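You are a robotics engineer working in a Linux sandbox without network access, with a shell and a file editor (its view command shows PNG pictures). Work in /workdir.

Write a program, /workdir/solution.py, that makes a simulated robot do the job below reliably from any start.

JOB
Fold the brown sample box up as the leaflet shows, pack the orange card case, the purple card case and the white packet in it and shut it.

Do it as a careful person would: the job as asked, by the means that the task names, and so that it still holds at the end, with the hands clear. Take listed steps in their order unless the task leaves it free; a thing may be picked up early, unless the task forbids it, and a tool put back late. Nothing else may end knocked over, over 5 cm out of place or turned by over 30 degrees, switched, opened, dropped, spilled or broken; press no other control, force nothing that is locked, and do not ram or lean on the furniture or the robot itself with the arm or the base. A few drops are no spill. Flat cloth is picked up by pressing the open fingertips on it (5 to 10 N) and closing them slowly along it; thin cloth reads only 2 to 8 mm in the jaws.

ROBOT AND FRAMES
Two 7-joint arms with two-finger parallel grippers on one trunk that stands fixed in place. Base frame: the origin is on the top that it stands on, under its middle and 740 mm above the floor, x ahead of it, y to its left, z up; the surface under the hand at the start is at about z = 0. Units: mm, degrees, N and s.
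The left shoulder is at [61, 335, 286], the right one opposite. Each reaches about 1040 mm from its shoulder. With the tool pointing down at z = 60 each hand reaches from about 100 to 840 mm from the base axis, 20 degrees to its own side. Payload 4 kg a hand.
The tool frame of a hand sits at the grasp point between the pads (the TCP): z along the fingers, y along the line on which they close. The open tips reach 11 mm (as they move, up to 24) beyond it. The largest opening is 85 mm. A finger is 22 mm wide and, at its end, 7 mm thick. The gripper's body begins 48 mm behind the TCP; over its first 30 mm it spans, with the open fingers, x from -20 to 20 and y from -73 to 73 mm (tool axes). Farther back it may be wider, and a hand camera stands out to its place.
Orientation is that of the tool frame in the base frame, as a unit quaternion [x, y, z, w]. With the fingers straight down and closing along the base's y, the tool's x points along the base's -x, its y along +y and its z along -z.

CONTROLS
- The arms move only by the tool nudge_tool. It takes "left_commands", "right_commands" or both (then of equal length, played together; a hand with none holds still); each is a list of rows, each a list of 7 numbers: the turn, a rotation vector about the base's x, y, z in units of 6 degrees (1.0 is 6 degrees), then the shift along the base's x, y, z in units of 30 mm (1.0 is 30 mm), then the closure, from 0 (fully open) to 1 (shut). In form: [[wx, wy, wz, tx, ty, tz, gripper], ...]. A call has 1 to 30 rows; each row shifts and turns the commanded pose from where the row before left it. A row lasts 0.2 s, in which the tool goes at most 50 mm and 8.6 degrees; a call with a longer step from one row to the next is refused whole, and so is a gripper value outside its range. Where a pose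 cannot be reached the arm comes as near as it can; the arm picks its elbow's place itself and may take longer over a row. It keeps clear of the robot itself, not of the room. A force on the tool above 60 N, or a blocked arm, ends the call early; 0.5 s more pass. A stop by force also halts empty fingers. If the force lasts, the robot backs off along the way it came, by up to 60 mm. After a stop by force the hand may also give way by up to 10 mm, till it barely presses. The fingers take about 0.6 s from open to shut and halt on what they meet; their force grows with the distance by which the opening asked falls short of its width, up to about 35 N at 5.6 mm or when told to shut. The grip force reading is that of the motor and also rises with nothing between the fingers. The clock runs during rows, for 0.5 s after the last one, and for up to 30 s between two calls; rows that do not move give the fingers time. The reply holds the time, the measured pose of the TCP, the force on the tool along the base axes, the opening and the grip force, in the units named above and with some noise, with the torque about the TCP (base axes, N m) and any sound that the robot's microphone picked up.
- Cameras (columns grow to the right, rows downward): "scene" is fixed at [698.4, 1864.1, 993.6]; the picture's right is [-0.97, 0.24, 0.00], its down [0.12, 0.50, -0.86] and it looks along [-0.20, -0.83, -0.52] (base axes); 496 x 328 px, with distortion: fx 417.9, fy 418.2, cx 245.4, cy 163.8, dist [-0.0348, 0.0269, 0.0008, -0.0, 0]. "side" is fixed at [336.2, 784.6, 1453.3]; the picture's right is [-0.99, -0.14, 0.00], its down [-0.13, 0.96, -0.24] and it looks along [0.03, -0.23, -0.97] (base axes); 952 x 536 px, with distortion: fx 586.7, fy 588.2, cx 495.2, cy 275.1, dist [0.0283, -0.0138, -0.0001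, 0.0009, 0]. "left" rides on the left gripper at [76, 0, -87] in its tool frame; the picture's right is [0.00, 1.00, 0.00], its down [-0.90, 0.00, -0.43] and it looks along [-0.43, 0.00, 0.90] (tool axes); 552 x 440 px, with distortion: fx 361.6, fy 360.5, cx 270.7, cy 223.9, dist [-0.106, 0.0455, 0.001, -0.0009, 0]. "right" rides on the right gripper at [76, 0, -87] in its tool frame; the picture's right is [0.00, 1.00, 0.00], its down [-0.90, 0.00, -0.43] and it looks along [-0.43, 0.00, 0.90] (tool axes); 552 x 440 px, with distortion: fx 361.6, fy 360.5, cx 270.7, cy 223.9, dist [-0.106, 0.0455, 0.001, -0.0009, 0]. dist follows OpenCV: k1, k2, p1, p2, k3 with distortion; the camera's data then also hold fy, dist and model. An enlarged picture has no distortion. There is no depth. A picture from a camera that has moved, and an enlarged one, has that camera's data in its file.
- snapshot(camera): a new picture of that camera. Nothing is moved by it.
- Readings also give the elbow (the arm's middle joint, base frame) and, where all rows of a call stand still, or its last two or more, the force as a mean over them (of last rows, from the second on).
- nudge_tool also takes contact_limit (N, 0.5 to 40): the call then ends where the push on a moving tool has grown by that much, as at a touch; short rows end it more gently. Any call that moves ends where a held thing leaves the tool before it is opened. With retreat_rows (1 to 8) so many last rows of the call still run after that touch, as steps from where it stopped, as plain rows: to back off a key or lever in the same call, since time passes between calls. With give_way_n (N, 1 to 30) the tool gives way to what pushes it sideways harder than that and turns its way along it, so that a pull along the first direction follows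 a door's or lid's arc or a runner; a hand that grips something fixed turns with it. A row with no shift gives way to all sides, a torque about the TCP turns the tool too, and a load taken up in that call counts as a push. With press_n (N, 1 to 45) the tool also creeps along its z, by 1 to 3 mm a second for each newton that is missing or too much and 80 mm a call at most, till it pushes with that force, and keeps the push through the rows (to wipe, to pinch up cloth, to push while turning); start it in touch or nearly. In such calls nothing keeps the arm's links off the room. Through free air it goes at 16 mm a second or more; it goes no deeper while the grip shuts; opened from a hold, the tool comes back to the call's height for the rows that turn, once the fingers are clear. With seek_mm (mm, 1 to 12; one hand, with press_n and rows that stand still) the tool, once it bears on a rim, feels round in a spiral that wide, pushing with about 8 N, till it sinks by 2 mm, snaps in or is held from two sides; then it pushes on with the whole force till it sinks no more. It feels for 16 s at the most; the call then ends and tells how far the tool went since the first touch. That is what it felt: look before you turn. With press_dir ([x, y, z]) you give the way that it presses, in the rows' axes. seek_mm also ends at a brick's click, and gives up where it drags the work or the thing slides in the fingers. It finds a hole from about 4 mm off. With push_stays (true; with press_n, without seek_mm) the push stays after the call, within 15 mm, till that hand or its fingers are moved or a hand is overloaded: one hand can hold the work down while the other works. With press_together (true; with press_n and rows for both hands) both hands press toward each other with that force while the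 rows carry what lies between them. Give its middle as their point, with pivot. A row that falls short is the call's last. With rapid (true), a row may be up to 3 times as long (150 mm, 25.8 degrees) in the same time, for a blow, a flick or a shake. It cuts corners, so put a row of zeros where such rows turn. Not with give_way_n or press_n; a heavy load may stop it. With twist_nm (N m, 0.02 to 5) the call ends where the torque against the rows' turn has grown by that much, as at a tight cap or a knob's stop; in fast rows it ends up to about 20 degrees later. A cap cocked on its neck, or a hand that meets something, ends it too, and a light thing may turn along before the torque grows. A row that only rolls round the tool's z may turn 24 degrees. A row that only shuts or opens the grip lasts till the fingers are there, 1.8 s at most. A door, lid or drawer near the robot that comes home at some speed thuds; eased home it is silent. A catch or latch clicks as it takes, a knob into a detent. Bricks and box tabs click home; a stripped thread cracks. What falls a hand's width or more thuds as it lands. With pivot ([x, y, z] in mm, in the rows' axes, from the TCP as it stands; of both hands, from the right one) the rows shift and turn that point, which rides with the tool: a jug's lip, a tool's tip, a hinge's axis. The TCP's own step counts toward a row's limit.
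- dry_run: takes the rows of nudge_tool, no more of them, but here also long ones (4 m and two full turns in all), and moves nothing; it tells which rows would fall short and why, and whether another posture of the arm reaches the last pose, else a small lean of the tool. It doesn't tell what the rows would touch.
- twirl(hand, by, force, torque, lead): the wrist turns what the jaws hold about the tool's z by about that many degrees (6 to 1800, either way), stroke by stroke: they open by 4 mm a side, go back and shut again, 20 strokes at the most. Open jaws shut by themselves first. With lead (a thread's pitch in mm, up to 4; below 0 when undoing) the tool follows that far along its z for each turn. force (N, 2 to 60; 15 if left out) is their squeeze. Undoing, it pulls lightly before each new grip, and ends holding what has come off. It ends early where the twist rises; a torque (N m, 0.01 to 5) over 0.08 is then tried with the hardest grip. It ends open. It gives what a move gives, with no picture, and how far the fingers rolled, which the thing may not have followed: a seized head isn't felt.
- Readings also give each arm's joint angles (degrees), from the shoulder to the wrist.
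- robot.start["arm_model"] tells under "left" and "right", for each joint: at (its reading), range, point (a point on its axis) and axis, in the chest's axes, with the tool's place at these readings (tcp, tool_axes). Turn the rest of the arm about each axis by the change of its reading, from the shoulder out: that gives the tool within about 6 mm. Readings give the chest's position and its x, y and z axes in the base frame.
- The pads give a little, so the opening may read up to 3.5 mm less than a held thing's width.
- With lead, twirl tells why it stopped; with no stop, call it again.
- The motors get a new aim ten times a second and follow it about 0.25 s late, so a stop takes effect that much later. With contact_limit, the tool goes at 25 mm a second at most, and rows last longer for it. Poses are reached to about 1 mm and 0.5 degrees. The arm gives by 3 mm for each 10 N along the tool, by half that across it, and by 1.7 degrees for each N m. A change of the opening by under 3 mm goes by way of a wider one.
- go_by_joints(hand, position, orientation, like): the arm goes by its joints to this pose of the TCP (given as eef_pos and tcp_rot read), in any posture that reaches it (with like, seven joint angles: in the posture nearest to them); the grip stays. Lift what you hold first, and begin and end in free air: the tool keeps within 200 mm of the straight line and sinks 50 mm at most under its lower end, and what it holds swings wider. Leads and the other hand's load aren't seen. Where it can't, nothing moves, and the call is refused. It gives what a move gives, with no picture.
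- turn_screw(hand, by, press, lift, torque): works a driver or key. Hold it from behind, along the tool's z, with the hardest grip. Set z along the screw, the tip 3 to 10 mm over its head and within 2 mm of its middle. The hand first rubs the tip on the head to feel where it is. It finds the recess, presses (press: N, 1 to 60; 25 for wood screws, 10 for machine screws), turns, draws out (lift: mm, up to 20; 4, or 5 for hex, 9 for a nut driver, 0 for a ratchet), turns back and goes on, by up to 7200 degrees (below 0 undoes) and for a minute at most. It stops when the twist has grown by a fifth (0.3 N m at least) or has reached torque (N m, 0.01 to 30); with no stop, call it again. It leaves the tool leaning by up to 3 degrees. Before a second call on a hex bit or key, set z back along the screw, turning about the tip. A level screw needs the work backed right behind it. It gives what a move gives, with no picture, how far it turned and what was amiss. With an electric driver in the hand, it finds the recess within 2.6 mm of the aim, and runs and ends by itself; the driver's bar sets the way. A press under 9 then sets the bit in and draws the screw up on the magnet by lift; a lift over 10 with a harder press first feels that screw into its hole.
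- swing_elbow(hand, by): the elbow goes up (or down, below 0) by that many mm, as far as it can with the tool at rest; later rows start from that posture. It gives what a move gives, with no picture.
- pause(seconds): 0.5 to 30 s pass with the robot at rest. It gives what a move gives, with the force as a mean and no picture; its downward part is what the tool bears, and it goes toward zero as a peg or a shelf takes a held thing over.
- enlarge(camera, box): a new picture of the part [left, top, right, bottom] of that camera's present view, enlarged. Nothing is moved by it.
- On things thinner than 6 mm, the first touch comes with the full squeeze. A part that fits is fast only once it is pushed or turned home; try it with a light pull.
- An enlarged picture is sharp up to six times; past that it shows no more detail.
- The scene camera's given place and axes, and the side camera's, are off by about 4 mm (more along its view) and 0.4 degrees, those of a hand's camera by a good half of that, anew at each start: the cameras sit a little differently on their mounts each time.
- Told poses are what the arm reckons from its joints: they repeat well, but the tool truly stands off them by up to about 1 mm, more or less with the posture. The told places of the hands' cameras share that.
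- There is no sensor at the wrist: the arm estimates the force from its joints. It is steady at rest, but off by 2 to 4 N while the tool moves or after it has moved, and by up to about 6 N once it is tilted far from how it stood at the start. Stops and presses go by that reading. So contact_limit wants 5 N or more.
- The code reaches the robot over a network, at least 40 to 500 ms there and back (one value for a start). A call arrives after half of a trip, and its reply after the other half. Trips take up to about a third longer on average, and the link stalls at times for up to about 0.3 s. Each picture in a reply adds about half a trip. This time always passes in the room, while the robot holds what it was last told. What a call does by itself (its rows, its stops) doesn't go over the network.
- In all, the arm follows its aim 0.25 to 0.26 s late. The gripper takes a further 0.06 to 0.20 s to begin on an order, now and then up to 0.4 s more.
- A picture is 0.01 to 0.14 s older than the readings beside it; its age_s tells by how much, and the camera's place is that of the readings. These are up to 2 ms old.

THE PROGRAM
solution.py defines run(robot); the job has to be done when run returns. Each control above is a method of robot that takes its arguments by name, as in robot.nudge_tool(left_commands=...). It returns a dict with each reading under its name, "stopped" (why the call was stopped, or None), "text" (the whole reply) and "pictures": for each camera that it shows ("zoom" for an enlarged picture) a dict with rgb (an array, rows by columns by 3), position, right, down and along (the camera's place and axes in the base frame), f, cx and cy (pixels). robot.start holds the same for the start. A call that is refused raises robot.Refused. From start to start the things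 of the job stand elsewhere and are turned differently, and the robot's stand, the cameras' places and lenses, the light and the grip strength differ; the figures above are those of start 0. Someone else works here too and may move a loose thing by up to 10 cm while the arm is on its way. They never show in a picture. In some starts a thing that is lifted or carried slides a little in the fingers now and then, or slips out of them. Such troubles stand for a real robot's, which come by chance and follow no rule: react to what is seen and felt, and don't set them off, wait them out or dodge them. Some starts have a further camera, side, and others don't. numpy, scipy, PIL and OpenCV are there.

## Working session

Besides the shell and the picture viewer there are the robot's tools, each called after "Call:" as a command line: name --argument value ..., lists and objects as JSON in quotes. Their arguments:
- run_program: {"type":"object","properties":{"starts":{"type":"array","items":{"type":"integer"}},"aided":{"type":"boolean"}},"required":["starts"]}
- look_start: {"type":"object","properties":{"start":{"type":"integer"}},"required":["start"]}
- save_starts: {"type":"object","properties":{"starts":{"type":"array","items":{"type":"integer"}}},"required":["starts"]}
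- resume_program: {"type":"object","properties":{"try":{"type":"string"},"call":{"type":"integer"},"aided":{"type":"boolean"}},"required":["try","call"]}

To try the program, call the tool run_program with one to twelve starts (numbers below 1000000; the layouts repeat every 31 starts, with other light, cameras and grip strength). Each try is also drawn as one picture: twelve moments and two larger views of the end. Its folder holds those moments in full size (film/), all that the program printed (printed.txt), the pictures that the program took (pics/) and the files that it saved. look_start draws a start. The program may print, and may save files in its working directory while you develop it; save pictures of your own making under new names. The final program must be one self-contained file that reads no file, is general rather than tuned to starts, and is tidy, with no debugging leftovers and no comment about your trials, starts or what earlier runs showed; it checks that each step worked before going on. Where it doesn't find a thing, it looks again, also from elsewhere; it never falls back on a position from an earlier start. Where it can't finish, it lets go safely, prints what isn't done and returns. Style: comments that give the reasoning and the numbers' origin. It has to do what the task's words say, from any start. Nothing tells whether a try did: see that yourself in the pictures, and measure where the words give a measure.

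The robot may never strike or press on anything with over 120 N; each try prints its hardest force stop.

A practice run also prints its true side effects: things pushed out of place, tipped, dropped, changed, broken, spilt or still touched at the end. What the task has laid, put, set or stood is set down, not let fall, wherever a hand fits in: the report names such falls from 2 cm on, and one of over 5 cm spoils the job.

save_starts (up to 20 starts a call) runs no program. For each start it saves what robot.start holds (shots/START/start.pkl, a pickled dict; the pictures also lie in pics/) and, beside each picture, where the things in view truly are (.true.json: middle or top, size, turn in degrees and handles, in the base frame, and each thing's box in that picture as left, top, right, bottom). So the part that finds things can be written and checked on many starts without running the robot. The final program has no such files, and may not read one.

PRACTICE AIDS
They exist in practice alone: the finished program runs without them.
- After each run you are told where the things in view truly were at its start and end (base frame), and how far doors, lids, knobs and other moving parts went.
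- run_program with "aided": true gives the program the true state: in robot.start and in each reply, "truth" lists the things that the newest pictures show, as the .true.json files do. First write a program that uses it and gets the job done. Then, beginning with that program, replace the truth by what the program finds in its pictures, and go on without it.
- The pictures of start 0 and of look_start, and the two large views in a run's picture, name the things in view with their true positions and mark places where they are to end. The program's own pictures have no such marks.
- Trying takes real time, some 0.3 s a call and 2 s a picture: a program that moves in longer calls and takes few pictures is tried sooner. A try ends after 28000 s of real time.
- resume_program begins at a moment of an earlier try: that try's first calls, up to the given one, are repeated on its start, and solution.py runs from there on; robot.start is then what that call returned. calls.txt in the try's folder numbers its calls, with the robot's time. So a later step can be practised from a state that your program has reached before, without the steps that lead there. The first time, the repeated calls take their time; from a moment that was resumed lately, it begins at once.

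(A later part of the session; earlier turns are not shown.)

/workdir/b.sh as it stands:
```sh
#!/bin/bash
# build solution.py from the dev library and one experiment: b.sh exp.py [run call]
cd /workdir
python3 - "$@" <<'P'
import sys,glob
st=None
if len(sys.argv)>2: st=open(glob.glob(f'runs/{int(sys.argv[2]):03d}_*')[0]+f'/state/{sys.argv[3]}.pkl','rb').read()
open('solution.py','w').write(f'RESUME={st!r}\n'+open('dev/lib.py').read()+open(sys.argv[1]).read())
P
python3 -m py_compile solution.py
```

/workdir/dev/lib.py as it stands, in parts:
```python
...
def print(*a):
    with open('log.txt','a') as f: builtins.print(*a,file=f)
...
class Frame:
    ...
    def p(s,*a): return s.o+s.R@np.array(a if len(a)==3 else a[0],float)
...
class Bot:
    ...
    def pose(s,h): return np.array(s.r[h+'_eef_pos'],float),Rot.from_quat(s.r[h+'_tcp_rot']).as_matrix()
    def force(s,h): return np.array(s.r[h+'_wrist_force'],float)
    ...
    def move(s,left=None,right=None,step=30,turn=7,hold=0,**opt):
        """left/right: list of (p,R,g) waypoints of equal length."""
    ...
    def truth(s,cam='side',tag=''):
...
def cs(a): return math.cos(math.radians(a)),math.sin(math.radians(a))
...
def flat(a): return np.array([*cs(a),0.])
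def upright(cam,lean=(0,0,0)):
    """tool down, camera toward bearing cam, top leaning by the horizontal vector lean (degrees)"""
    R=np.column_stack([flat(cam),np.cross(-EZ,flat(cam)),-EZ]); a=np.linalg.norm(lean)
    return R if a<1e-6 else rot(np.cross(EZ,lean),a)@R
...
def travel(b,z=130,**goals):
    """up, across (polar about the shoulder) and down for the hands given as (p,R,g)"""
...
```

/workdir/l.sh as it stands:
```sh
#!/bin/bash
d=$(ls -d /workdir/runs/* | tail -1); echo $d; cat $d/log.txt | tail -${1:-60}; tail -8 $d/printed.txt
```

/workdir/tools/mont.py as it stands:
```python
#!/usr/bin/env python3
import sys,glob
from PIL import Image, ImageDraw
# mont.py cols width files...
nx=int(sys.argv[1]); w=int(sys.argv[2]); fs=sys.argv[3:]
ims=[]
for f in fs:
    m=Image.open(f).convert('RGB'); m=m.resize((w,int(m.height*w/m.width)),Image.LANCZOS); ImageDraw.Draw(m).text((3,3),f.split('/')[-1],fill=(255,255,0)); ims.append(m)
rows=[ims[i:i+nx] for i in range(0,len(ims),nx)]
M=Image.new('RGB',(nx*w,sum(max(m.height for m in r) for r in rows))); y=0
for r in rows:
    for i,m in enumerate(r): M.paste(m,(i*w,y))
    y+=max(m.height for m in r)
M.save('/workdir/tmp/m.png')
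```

```bash
cd /workdir; ./l.sh | cut -c1-300; tools/mont.py 2 800 $(ls $(ls -d runs/* | tail -1)/pics/*.png | tail -4)
```

```text
/workdir/runs/015_start12
    left [-5.7, 24.2, 51.8, 106.2, -21.6, 60.5, 35.9] [234.9, 354.9, 667.9]
    right [40.6, 20.5, 3.0, 114.4, -1.4, 45.2, -16.6] [176.0, -237.9, 679.8]
    left [-5.7, 24.2, 51.8, 106.1, -21.6, 60.4, 35.9] [234.9, 354.9, 667.9]
    right [72.5, 38.8, 1.1, 108.7, -1.2, 32.6, -50.5] [144.1, -80.1, 613.9]
[3] truth : box [131.0, 122.0, 2.0] y124.0 t0 LS=0 RS=0 LFE=-0 RFE=-0 LBE=0 FW=-0 WT=-0 IW=-0 BW=-0 LID=-0 LW=0
[4] press t=11 | r p=[194.5, 81.5, 21.1] e=[-0.5, 0.8, 3.6] a=0.2 f=[-1.4, -2.3, 11.0] g=60.5
[5] drag t=12 | r p=[213.2, 64.3, 20.8] e=[-1.8, 3.6, 3.3] a=0.6 f=[-3.2, 2.7, 7.9] g=60.7
[5] truth : box [144.0, 114.0, 2.0] y123.0 t0 LS=0 RS=0 LFE=0 RFE=0 LBE=0 FW=0 WT=-0 IW=-0 BW=0 LID=0 LW=0
[6] drag t=14 | r p=[233.9, 43.7, 20.8] e=[-1.1, 3.0, 3.3] a=0.6 f=[-3.0, 1.7, 10.4] g=60.7
[6] truth : box [158.0, 105.0, 2.0] y122.0 t0 LS=0 RS=0 LFE=0 RFE=0 LBE=0 FW=0 WT=-0 IW=-0 BW=0 LID=0 LW=0
[7] drag t=15 | r p=[253.7, 24.1, 20.9] e=[-1.3, 3.4, 3.4] a=0.6 f=[-2.9, 1.8, 9.9] g=60.7
[7] truth : box [172.0, 95.0, 2.0] y120.0 t0 LS=-0 RS=0 LFE=0 RFE=0 LBE=0 FW=0 WT=-0 IW=-0 BW=0 LID=0 LW=0
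STOP stopped in row 3 (right hand): the held thing left the tool; the commanded pose is now the measured one
[8] drag t=16 | r p=[280.2, -2.5, 22.0] e=[0.0, 0.0, 0.0] a=0.0 f=[0.2, -0.1, 3.4] g=59.6
[8] truth : box [194.0, 80.0, 2.0] y119.0 t0 LS=-0 RS=0 LFE=0 RFE=-0 LBE=0 RBE=0 FW=0 WT=-0 IW=-0 BW=-0 LID=0 LW=0
[9] turn t=18 | r p=[294.9, -16.3, 21.0] e=[-0.1, 3.0, 3.5] a=0.5 f=[-1.3, 3.6, 10.2] g=60.7
[9] truth : box [198.0, 71.0, 2.0] y120.0 t0 LS=-0 RS=0 LFE=0 RFE=-0 LBE=0 RBE=0 FW=0 WT=-0 IW=-0 BW=0 LID=-0 LW=0
STOP stopped in row 7 (right hand): the held thing left the tool; the commanded pose is now the measured one
[10] turn+drag t=20 | r p=[323.1, -53.7, 21.6] e=[0.0, 0.0, 0.0] a=0.0 f=[-0.1, -0.6, 3.2] g=59.6
[10] truth : box [216.0, 47.0, 2.0] y118.0 t0 LS=-0 RS=0 LFE=0 RFE=-0 LBE=0 RBE=0 FW=0 WT=0 IW=0 BW=-0 LID=0 LW=0
    left [-5.7, 24.2, 51.7, 106.1, -21.6, 60.4, 35.9] [234.9, 354.9, 667.9]
    right [38.5, 38.1, -9.9, 118.9, 13.7, 23.7, -9.8] [266.1, -173.1, 617.1]
[11] truth : box [216.0, 47.0, 2.0] y118.0 t0 LS=-0 RS=0 LFE=0 RFE=-0 LBE=0 FW=0 WT=0 IW=0 BW=-0 LID=0 LW=0
    left [-20.1, 31.1, 14.1, 109.9, -53.9, 92.8, 150.5] [263.1, 411.0, 645.0]
    right [37.4, 28.8, 0.8, 99.5, -0.2, 51.4, -36.1] [225.0, -211.1, 654.1]
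[14] look t=27 | l p=[419.7, 260.0, 269.9] e=[-0.3, 0.0, -0.1] a=0.4 f=[2.6, 2.7, 1.7] g=84.7 | r p=[420.2, -59.4, 149.8] e=[0.2, 0.6, -0.2] a=0.5 f=[0.5, -0.4, -0.6] g=0.0
    left [-20.1, 31.1, 14.1, 109.8, -53.9, 92.9, 150.4] [263.1, 409.9, 644.9]
    right [21.1, 31.2, -23.1, 99.0, 14.8, 52.7, 40.1] [262.9, -258.1, 647.0]
[16] look t=30 | l p=[419.7, 260.0, 269.8] e=[-0.3, 0.0, -0.2] a=0.5 f=[2.1, 1.9, 1.6] g=84.7 | r p=[420.2, -60.0, 149.2] e=[0.2, 0.0, -0.8] a=0.4 f=[0.4, -0.6, 0.8] g=0.0
```

View /workdir/tmp/m.png

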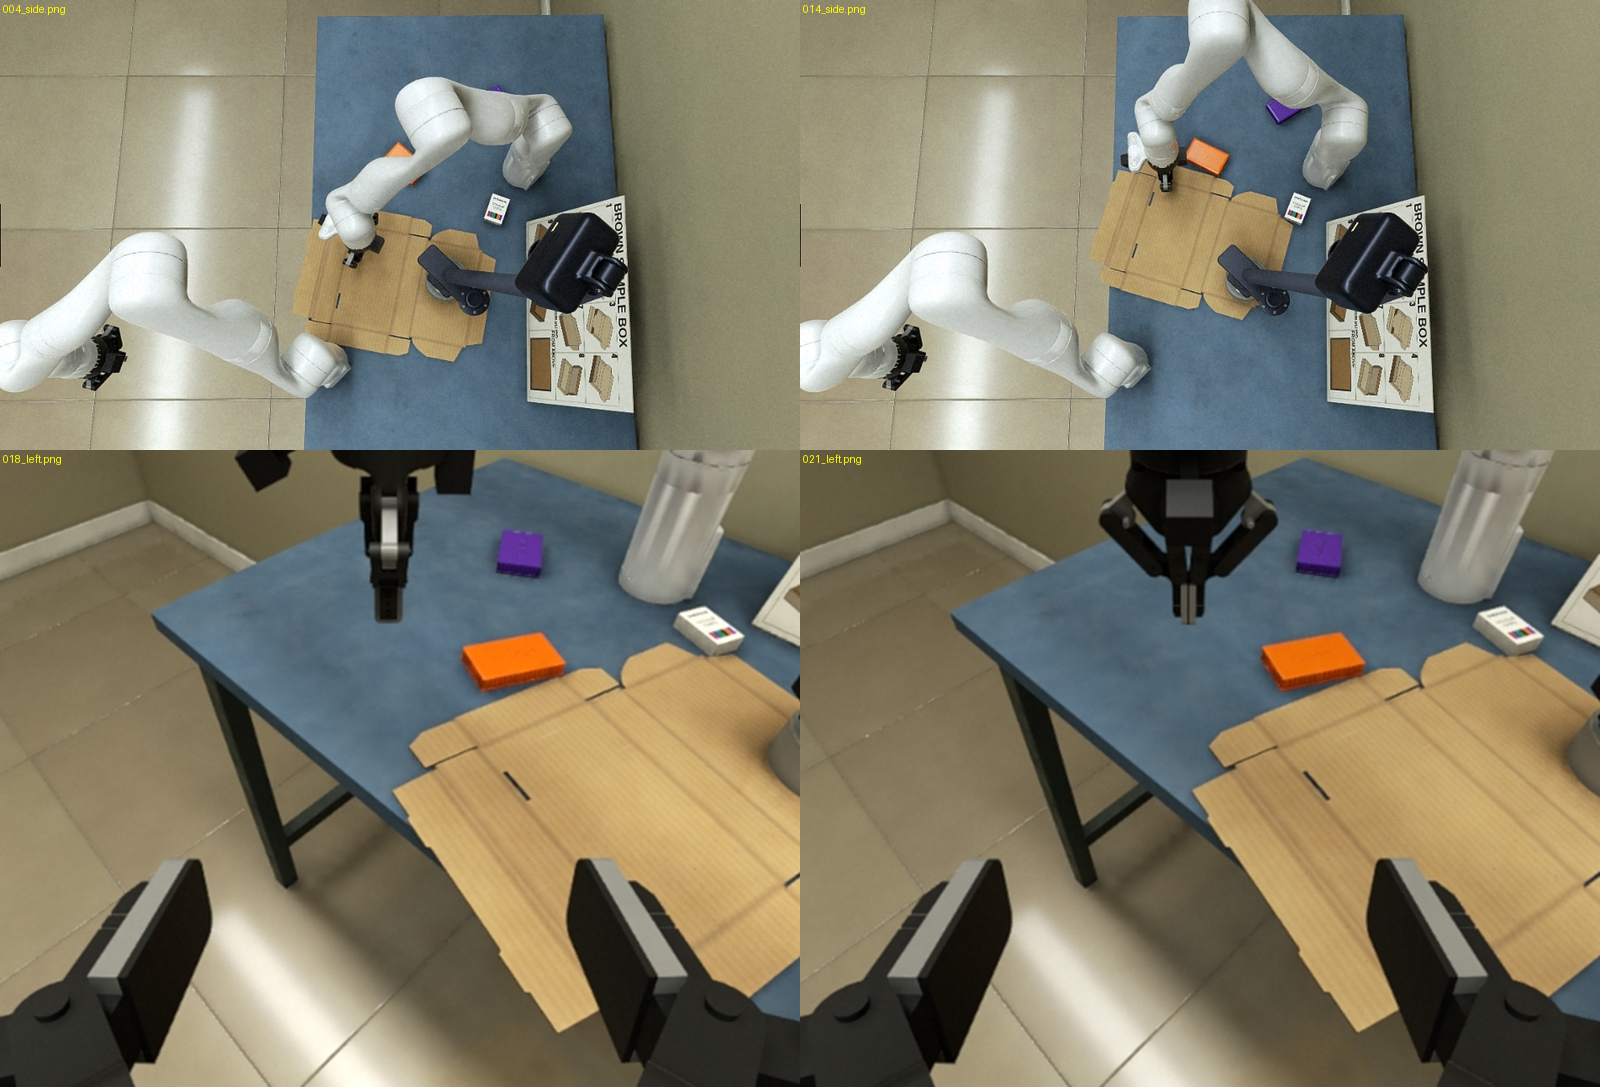

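```bash
cd /workdir; cat > dev/e8.py <<'E'
def run(robot):
    b=Bot(robot); F=Frame(283,49.8,157)
    travel(b,left=(np.array([350,600,200.]),upright(30),1),right=(np.array([350,-100,150.]),upright(67),1))
    b.truth()
    def boxpose():
        T={t['name']:t for t in b.r['truth']}; t=T['brown sample box']; return Frame(*t['centre'][:2],t['yaw'])
    sgn=1
    for name,cam,lean,depth,step in (('wide',67,0,2,10),('wide',67,0,8,10),('wide',67,0,8,3),('wide',67,0,8,30),('narrow',-23,0,5,10),('narrow',-23,0,5,10),('leanback',67,-15,5,10),('leanfwd',67,15,5,10)):
        F0=boxpose(); d=flat(157)*sgn; sgn=-sgn
        R=upright(cam,d*lean); tip=R@np.array([0,0,23.4]); p=F0.p(0,0,3+6*abs(cs(lean)[1]))-tip
        b.move(right=[(b.cmd['right'][0]+[0,0,25],None,1),(p+[0,0,15],R,1),(p-[0,0,depth],R,1)],step=20,hold=1)
        b.move(right=[(p+d*10-[0,0,depth],R,1)],step=step); F1=boxpose(); p1=b.pose('right')[0]
        b.move(right=[(p+d*50-[0,0,depth],R,1)],step=step); F2=boxpose(); p2=b.pose('right')[0]
        print(name,depth,step,'finger',round((p2-p1)@d,1),'box',round((F2.o-F1.o)@d,1),F2.yaw-F1.yaw,'f',round(b.force('right')@d,1),b.force('right')[2])
E
./b.sh dev/e8.py
```

```text
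(no output)
```

Call:
run_program --starts '[24]' --aided true

```text
start 24: the program ran to its end; ended at 50 s after 27 calls; force stops 0; side effects: samples is still touched; picture: runs/016_start24/film.png
truly, at the start (base frame, mm): brown sample box middle [283.0, 50.0, 2.0], turned 157.0 degrees; orange card case middle [385.0, -416.0, 9.0], turned -66.0 degrees; brown sample box inside top [282.0, 49.0, 3.0], turned 157.0 degrees; purple card case middle [445.0, -213.0, 9.0], turned 43.0 degrees; white packet middle [183.0, -417.0, 10.0], turned -108.0 degrees; brown sample box left front ear middle [453.0, 84.0, 2.0], turned to -0.0 degrees (shut 90.0, open 0.0); brown sample box left side middle [416.0, -6.0, 2.0], turned to 0.0 degrees (shut 90.0, open 0.0); brown sample box left back ear middle [379.0, -92.0, 2.0], turned to 0.0 degrees (shut 90.0, open 0.0); brown sample box front wall middle [319.0, 137.0, 2.0], turned to -0.0 degrees (shut 90.0, open 0.0); brown sample box wall top middle [329.0, 161.0, 2.0], turned to -0.0 degrees (shut 90.0, open 0.0); brown sample box inner wall middle [339.0, 184.0, 2.0], turned to -0.0 degrees (shut 90.0, open 0.0); brown sample box left lid wing middle [334.0, -173.0, 2.0], turned to 0.0 degrees (shut 90.0, open 0.0); brown sample box back wall middle [246.0, -37.0, 2.0], turned to -0.0 degrees (shut 90.0, open 0.0)
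truly, at the end (base frame, mm): brown sample box middle [286.0, 62.0, 2.0], turned 158.0 degrees; orange card case middle [385.0, -416.0, 9.0], turned -66.0 degrees; brown sample box inside top [286.0, 60.0, 3.0], turned 158.0 degrees; purple card case middle [445.0, -213.0, 9.0], turned 43.0 degrees; white packet middle [183.0, -417.0, 10.0], turned -108.0 degrees; brown sample box front wall middle [322.0, 149.0, 2.0], turned to 0.1 degrees (shut 90.0, open 0.0); brown sample box back wall middle [250.0, -25.0, 2.0], turned to 0.0 degrees (shut 90.0, open 0.0); brown sample box left side middle [419.0, 7.0, 2.0], turned to 0.3 degrees (shut 90.0, open 0.0); brown sample box wall top middle [332.0, 173.0, 2.0], turned to -0.0 degrees (shut 90.0, open 0.0); brown sample box inner wall middle [342.0, 196.0, 2.0], turned to -0.0 degrees (shut 90.0, open 0.0); brown sample box left back ear middle [383.0, -80.0, 2.0], turned to 0.4 degrees (shut 90.0, open 0.0); brown sample box left front ear middle [456.0, 96.0, 2.0], turned to 0.3 degrees (shut 90.0, open 0.0); brown sample box right side middle [153.0, 117.0, 2.0], turned to 0.3 degrees (shut 90.0, open 0.0); brown sample box lid middle [216.0, -108.0, 2.0], turned to -0.0 degrees (shut 90.0, open 0.0); brown sample box right back ear middle [117.0, 30.0, 2.0], turned to 0.4 degrees (shut 90.0, open 0.0); brown sample box right front ear middle [190.0, 206.0, 2.0], turned to 0.3 degrees (shut 90.0, open 0.0)
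truly, parts that move: brown sample box left front ear turns from 90 (shut) to 0 (open) degrees: -0 at the start, -0 to 0.3 on the way, 0.3 at the end; brown sample box left side turns from 90 (shut) to 0 (open) degrees: 0 at the start, 0 to 0.3 on the way, 0.3 at the end; brown sample box left back ear turns from 90 (shut) to 0 (open) degrees: 0 at the start, 0 to 0.4 on the way, 0.4 at the end; brown sample box front wall turns from 90 (shut) to 0 (open) degrees: -0 at the start, -0 to 0.3 on the way, 0.1 at the end; brown sample box wall top turns from 90 (shut) to 0 (open) degrees: -0 at the start, -0 to -0 on the way, -0 at the end; brown sample box inner wall turns from 90 (shut) to 0 (open) degrees: -0 at the start, -0 to -0 on the way, -0 at the end; brown sample box left lid wing turns from 90 (shut) to 0 (open) degrees: 0 at the start, 0 to 0 on the way, 0 at the end; brown sample box back wall turns from 90 (shut) to 0 (open) degrees: -0 at the start, -0 to 0.1 on the way, 0 at the end
```

```bash
cd /workdir; ./l.sh | cut -c1-300
```

```text
/workdir/runs/016_start24
[3] truth : box [283.0, 50.0, 2.0] y157.0 t0 LS=0 LFE=-0 LBE=0 RBE=0 FW=-0 WT=-0 BW=-0 LID=-0 LW=0 RW=0 FL=0
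wide 2 10 finger 40.1 box 17.5 1.0 f -3.8 5.4
wide 8 10 finger 39.7 box 25.6 -1.0 f -6.5 16.0
wide 8 3 finger 38.3 box 24.2 1.0 f -7.0 14.7
wide 8 30 finger 40.4 box 20.2 -1.0 f -7.6 15.9
narrow 5 10 finger 40.0 box 25.5 1.0 f -5.6 10.4
narrow 5 10 finger 39.4 box 21.1 0.0 f -2.7 10.4
leanback 5 10 finger 39.6 box 27.3 1.0 f -3.2 6.3
leanfwd 5 10 finger 39.8 box 26.5 0.0 f -3.6 7.8
```

```bash
cd /workdir; cat dev/lib.py; cat b.sh l.sh; ls runs | tail -5
```

```text
import math, json, time, builtins
def print(*a):
    with open('log.txt','a') as f: builtins.print(*a,file=f)
import numpy as np, cv2
from scipy.spatial.transform import Rotation as Rot

def unit(v):
    v=np.asarray(v,float); return v/np.linalg.norm(v)
def rot(axis,deg): return Rot.from_rotvec(unit(axis)*math.radians(deg)).as_matrix()
def rotvec(R): return np.degrees(Rot.from_matrix(R).as_rotvec())
EX,EY,EZ=np.eye(3)
def tip_reach(gap): return math.sqrt(57.5**2-(gap/2-5.7)**2)-33.0
def axes(z,y):
    z=unit(z); y=np.asarray(y,float); y=unit(y-z*(y@z)); return np.column_stack([np.cross(y,z),y,z])
class Frame:
    def __init__(s,x,y,yaw): s.o=np.array([x,y,0.]); s.R=rot(EZ,yaw); s.yaw=yaw
    def p(s,*a): return s.o+s.R@np.array(a if len(a)==3 else a[0],float)
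    def v(s,*a): return s.R@np.array(a if len(a)==3 else a[0],float)
    def inv(s,P): return s.R.T@(np.asarray(P)-s.o)
SH={'left side':'LS','right side':'RS','left front ear':'LFE','right front ear':'RFE','left back ear':'LBE','right back ear':'RBE','front wall':'FW','wall top':'WT','inner wall':'IW','back wall':'BW','lid':'LID','left lid wing':'LW','right lid wing':'RW','lid flap':'FL'}
class Bot:
    def __init__(s,robot):
        s.robot=robot; s.r=robot.start; s.cmd={}; s.n=0
        for h in('left','right'):
            s.cmd[h]=[*s.pose(h), 0.0 if s.r[h+'_finger_gap']>84 else 1.0]
        import pickle
        if RESUME: s.n,s.cmd=pickle.loads(RESUME)
    def save(s):
        import os,pickle
        os.makedirs('state',exist_ok=True); pickle.dump((s.n,s.cmd),open('state/%d.pkl'%s.n,'wb'))
    def pose(s,h): return np.array(s.r[h+'_eef_pos'],float),Rot.from_quat(s.r[h+'_tcp_rot']).as_matrix()
    def force(s,h): return np.array(s.r[h+'_wrist_force'],float)
    def call(s,name,**k):
        s.n+=1; r=getattr(s.robot,name)(**k)
        if 'left_eef_pos' in r: s.r=r
        s.save()
        for l in r['text'].splitlines():
            if any(w in l for w in('sound','heard','click','thud','short')): print('   TEXT',s.n,l)
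        return r
    def move(s,left=None,right=None,step=30,turn=7,hold=0,**opt):
        """left/right: list of (p,R,g) waypoints of equal length."""
        paths={h:w for h,w in(('left',left),('right',right)) if w is not None}
        rows={h:[] for h in paths}
        for i in range(len(next(iter(paths.values())))):
            n=1; d={}
            for h,w in paths.items():
                p,R,g=w[i]; p0,R0,g0=s.cmd[h]
                p=p0 if p is None else np.asarray(p,float); R=R0 if R is None else R; g=g0 if g is None else g
                d[h]=(rotvec(R@R0.T),p-p0,g0,g); s.cmd[h]=[p,R,g]
                n=max(n,math.ceil(np.linalg.norm(d[h][0])/turn-1e-6),math.ceil(np.linalg.norm(d[h][1])/step-1e-6))
            for h in paths:
                w,t,g0,g=d[h]
                rows[h]+=[[*(w/n/6),*(t/n/30),g0+(g-g0)*(k+1)/n] for k in range(n)]
        for h in paths: rows[h]+=[[0,0,0,0,0,0,s.cmd[h][2]]]*hold
        N=len(next(iter(rows.values())))
        for a in range(0,N,30):
            r=s.call('nudge_tool',**{h+'_commands':[[float(x) for x in q] for q in rows[h][a:a+30]] for h in paths},**opt)
            if r['stopped'] or 'out of reach' in r['text']:
                print('STOP',r['stopped'])
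                for h in paths: s.cmd[h][:2]=s.pose(h)
                break
        s.save()
        return r
    def show(s,tag,F=None,hands=('left','right')):
        o=f"[{s.n}] {tag} t={s.r['clock']:.0f}"
        for h in hands:
            p,R=s.pose(h); f=s.force(h); e=p-s.cmd[h][0]
            if F is not None: p=F.inv(p); f=F.R.T@f; e=F.R.T@e
            o+=f" | {h[0]} p={p.round(1).tolist()} e={e.round(1).tolist()} a={np.linalg.norm(rotvec(R@s.cmd[h][1].T)):.1f} f={f.round(1).tolist()} g={s.r[h+'_finger_gap']}"
        print(o)
    def truth(s,cam='side',tag=''):
        r=s.call('snapshot',camera=cam) if cam else s.r
        T={t['name']:t for t in r.get('truth',[])}
        o=f'[{s.n}] truth {tag}:'
        b=T.get('brown sample box')
        if b: o+=f" box {b['centre']} y{b['yaw']} t{b['tilt']}"
        for k,v in SH.items():
            t=T.get('brown sample box '+k)
            if t: o+=f" {v}={t['now']:.0f}"
        print(o); return T
    def ang(s,k):
        for t in s.r.get('truth',[]):
            if SH.get(t['name'][17:])==k: return t['now']
        return float('nan')
def cs(a): return math.cos(math.radians(a)),math.sin(math.radians(a))
def dry(b,h,way,step=1e9,turn=1e9):
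    rows=[]; p0,R0,g=b.cmd[h]
    for p,R,n in way:
        p=np.asarray(p,float); w=rotvec(R@R0.T); t=p-p0
        rows+=[[float(x) for x in (*(w/n/6),*(t/n/30),g)]]*n; p0,R0=p,R
    return b.robot.dry_run(**{h+'_commands':rows})

SHOULDER={'left':np.array([60.,330,286]),'right':np.array([60.,-330,286])}
def wrap(a): return (a+180)%360-180
def bearing(v): return math.degrees(math.atan2(v[1],v[0]))
def flat(a): return np.array([*cs(a),0.])
def upright(cam,lean=(0,0,0)):
    """tool down, camera toward bearing cam, top leaning by the horizontal vector lean (degrees)"""
    R=np.column_stack([flat(cam),np.cross(-EZ,flat(cam)),-EZ]); a=np.linalg.norm(lean)
    return R if a<1e-6 else rot(np.cross(EZ,lean),a)@R
def split(R):
    up=-R[:,2]; a=math.degrees(math.acos(np.clip(up[2],-1,1)))
    if a<1e-3: return bearing(R[:,0]),np.zeros(3)
    lean=unit([up[0],up[1],0])*a
    return bearing((rot(np.cross(EZ,lean),-a)@R)[:,0]),lean
def polar(h,p,R):
    cam,lean=split(R); d=p-SHOULDER[h]; az=bearing(d)
    return np.array([math.hypot(d[0],d[1]),az,p[2],wrap(cam-az),lean[0],lean[1]])
def unpolar(h,q):
    p=SHOULDER[h]+q[0]*flat(q[1]); p[2]=q[2]
    return p,upright(q[1]+q[3],[q[4],q[5],0])
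def travel(b,z=130,**goals):
    """up, across (polar about the shoulder) and down for the hands given as (p,R,g)"""
    ways={}; n=2
    Q={}
    for h,(p,R,g) in goals.items():
        q0,q1=polar(h,*b.cmd[h][:2]),polar(h,p,R); Q[h]=(q0,q1)
        n=max(n,math.ceil(np.linalg.norm((p-b.cmd[h][0])[:2])/40),math.ceil(abs(q1[1]+q1[3]-q0[1]-q0[3])/8))
    for h,(p,R,g) in goals.items():
        q0,q1=[q.copy() for q in Q[h]]; q0[2]=max(q0[2],z); q1[2]=max(q1[2],z)
        ways[h]=[(*unpolar(h,q0+(q1-q0)*t),g if t else None) for t in np.linspace(0,1,n+1)]+[(p,R,g)]
    return b.move(**ways,step=45,turn=8.4)
def joints(b):
    for h in('left','right'): print('   ',h,b.r[h+'_joint angles'],b.r[h+'_elbow'])
#!/bin/bash
# build solution.py from the dev library and one experiment: b.sh exp.py [run call]
cd /workdir
python3 - "$@" <<'P'
import sys,glob
st=None
if len(sys.argv)>2: st=open(glob.glob(f'runs/{int(sys.argv[2]):03d}_*')[0]+f'/state/{sys.argv[3]}.pkl','rb').read()
open('solution.py','w').write(f'RESUME={st!r}\n'+open('dev/lib.py').read()+open(sys.argv[1]).read())
P
python3 -m py_compile solution.py
#!/bin/bash
d=$(ls -d /workdir/runs/* | tail -1); echo $d; cat $d/log.txt | tail -${1:-60}; tail -8 $d/printed.txt
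012_start24
013_start12
014_start12
015_start12
016_start24
```

```bash
cd /workdir; cat dev/e4.py; cat tools/cam.py tools/mont.py; cat tools/poses.json | head -50
```

```text
def run(robot):
    b=Bot(robot); F=Frame(283.0,49.8,157.0)
    Rl=axes(-EZ,F.v(0,-1,0)); R0=axes(-EZ,F.v(1,0,0))
    b.move(left=[(F.p(60,-20,200),Rl,1)],right=[(F.p(-200,0,250)+[0,-200,0],R0,1)])
    b.move(left=[(F.p(60,-20,35),None,None)],right=[(F.p(-185,0,120),R0,1)],hold=2); 
    b.move(left=[(F.p(60,-20,15),None,None)],right=[(F.p(-180,0,30),R0,1)],step=10,hold=2);
    b.truth()
    R=R0
    def P(x,z): return (F.p(x,0,z)-R@np.array([0,6.0,23.4]),R,None)
    def arc(a,pre): 
        c,s=cs(a); return P(-121.5-45*c+pre*c/1.35-1.0*s,0.2+45*s-pre*s/3.0)
    b.move(right=[P(-172,0),arc(0,15)],step=4,hold=1); b.show('pre',F)
    for a in (15,30,45):
        b.move(right=[arc(a-10,15),arc(a-5,15),arc(a,15)]); b.show(f"{a} {b.ang('LS')}",F,['right'])
    b.move(right=[P(-175,45)],hold=2); print('rel',b.ang('LS'))
    b.move(right=[P(-172,3)])
    first=True
    for a in (60,75,90,105,120,135,150):
        c,s=cs(a)
        if a<90: way=[P(-121.5-45*cs(q)[0]-1.5,45*cs(q)[1]-14) for q in range(25,a+1,5)]
        else: way=[P(-121.5-45*cs(q)[0]-1.5,45*cs(q)[1]-14) for q in range(50,91,10)]+[P(-121.5-31*cs(q)[0]-1.5,31*cs(q)[1]+1.5) for q in range(95,a+1,5)]
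        b.move(right=way,hold=3); b.show(f"{a} {b.ang('LS')}",F,['right'])
        if a==90: b.call('pause',seconds=10); b.show(f"10s {b.ang('LS')}",F,['right'])
        b.move(right=way[::-2]+[P(-170,20)],hold=2); b.show(f"rel {b.ang('LS')}",F,['right'])
        if a==105: b.call('pause',seconds=10); b.show(f"10s {b.ang('LS')}",F,['right'])
    b.truth()
    b.call('snapshot',camera='right')
import numpy as np, cv2, json
from PIL import Image
def load(png):
    c=json.load(open(png[:-4]+'.json')); c={k:(np.array(v) if isinstance(v,list) else v) for k,v in c.items()}
    c['rgb']=np.array(Image.open(png).convert('RGB')); return c
def project(c,P):
    P=np.asarray(P,float); d=P-np.asarray(c['position'])
    z=d@np.asarray(c['along']); x=d@np.asarray(c['right'])/z; y=d@np.asarray(c['down'])/z
    if c.get('dist') is not None:
        k1,k2,p1,p2,k3=c['dist']; r2=x*x+y*y; g=1+k1*r2+k2*r2**2+k3*r2**3
        x,y=x*g+2*p1*x*y+p2*(r2+2*x*x), y*g+p1*(r2+2*y*y)+2*p2*x*y
    return np.stack([c['f']*x+c['cx'],c.get('fy',c['f'])*y+c['cy']],-1)
def rectify(c,o,u,v,w,h,s):
    gx,gy=np.meshgrid(np.arange(w),np.arange(h))
    P=np.asarray(o)+gx[...,None]*s*np.asarray(u)+gy[...,None]*s*np.asarray(v)
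    q=project(c,P).astype(np.float32)
    return cv2.remap(c['rgb'],q[...,0],q[...,1],cv2.INTER_CUBIC)
#!/usr/bin/env python3
import sys,glob
from PIL import Image, ImageDraw
# mont.py cols width files...
nx=int(sys.argv[1]); w=int(sys.argv[2]); fs=sys.argv[3:]
ims=[]
for f in fs:
    m=Image.open(f).convert('RGB'); m=m.resize((w,int(m.height*w/m.width)),Image.LANCZOS); ImageDraw.Draw(m).text((3,3),f.split('/')[-1],fill=(255,255,0)); ims.append(m)
rows=[ims[i:i+nx] for i in range(0,len(ims),nx)]
M=Image.new('RGB',(nx*w,sum(max(m.height for m in r) for r in rows))); y=0
for r in rows:
    for i,m in enumerate(r): M.paste(m,(i*w,y))
    y+=max(m.height for m in r)
M.save('/workdir/tmp/m.png')
{"0": [245.59343600119948, 448.1205108938779, -114.77071536674868], "1": [266.6911300885569, 383.7366862152165, -138.63536160268532], "2": [280.7365340053534, 406.50575755453275, -165.29987175194393], "3": [197.5746512767567, -138.95678962846318, 168.04694232705586], "4": [247.26422906430426, 4.792128466759468, 116.34027775538748], "5": [264.16393002524205, -9.0579362790392, 161.03034270802905], "6": [263.85074244146324, 451.4685587493846, -152.53133312371415], "7": [259.19929490784875, -410.78937670788383, -54.01502241049969], "8": [239.98272567923374, -84.71180248195017, 129.70193264321168], "9": [213.55972728122666, 57.245227312840704, 127.62957363878753], "10": [233.81313158340137, -34.94750114461957, 150.3606992514687], "11": [267.2051827031293, -4.015850556204587, 113.1927599489822], "12": [131.41491020456192, 122.06586074461535, 123.79568783253085], "13": [273.94975178459777, -119.8283249711591, 155.59188935469277], "14": [294.57638631022024, -395.43411125732774, -48.70642420551861], "15": [179.52837665211158, 248.63309773015558, -139.60570924757405], "16": [139.06991129816566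, 143.96031769880173, 127.95253382161114], "17": [257.116811394783, 13.983531578292162, 167.70361252608768], "18": [217.0207291713695, 59.844379476676465, 115.74055215481843], "19": [340.49262075649654, 428.1228970167518, -103.49294334982842], "20": [293.0010378484635, 391.61911603209927, -141.14036474510675], "21": [146.6296751024347, 140.94967759784976, 150.01219471440805], "22": [234.85800214367677, -9.817904271990319, 116.78448981509274], "23": [250.63614170696553, -14.72139224478114, 117.46789430030242], "24": [282.8007926742184, 49.96172076995086, 157.29250758532805], "25": [281.3054667834765, 428.4601992257249, -151.8145530272536], "26": [217.95184268885026, 76.98123385041175, 171.69287541909102], "27": [256.6517992933571, 483.04501952079005, -132.31050816019584], "28": [239.1318594345971, -81.10762682668833, 116.9794528112179], "29": [309.18052617677256, 396.45273854902416, -128.1856838575373], "30": [159.81219131076023, 95.63411335890338, 107.256887971255]}
```

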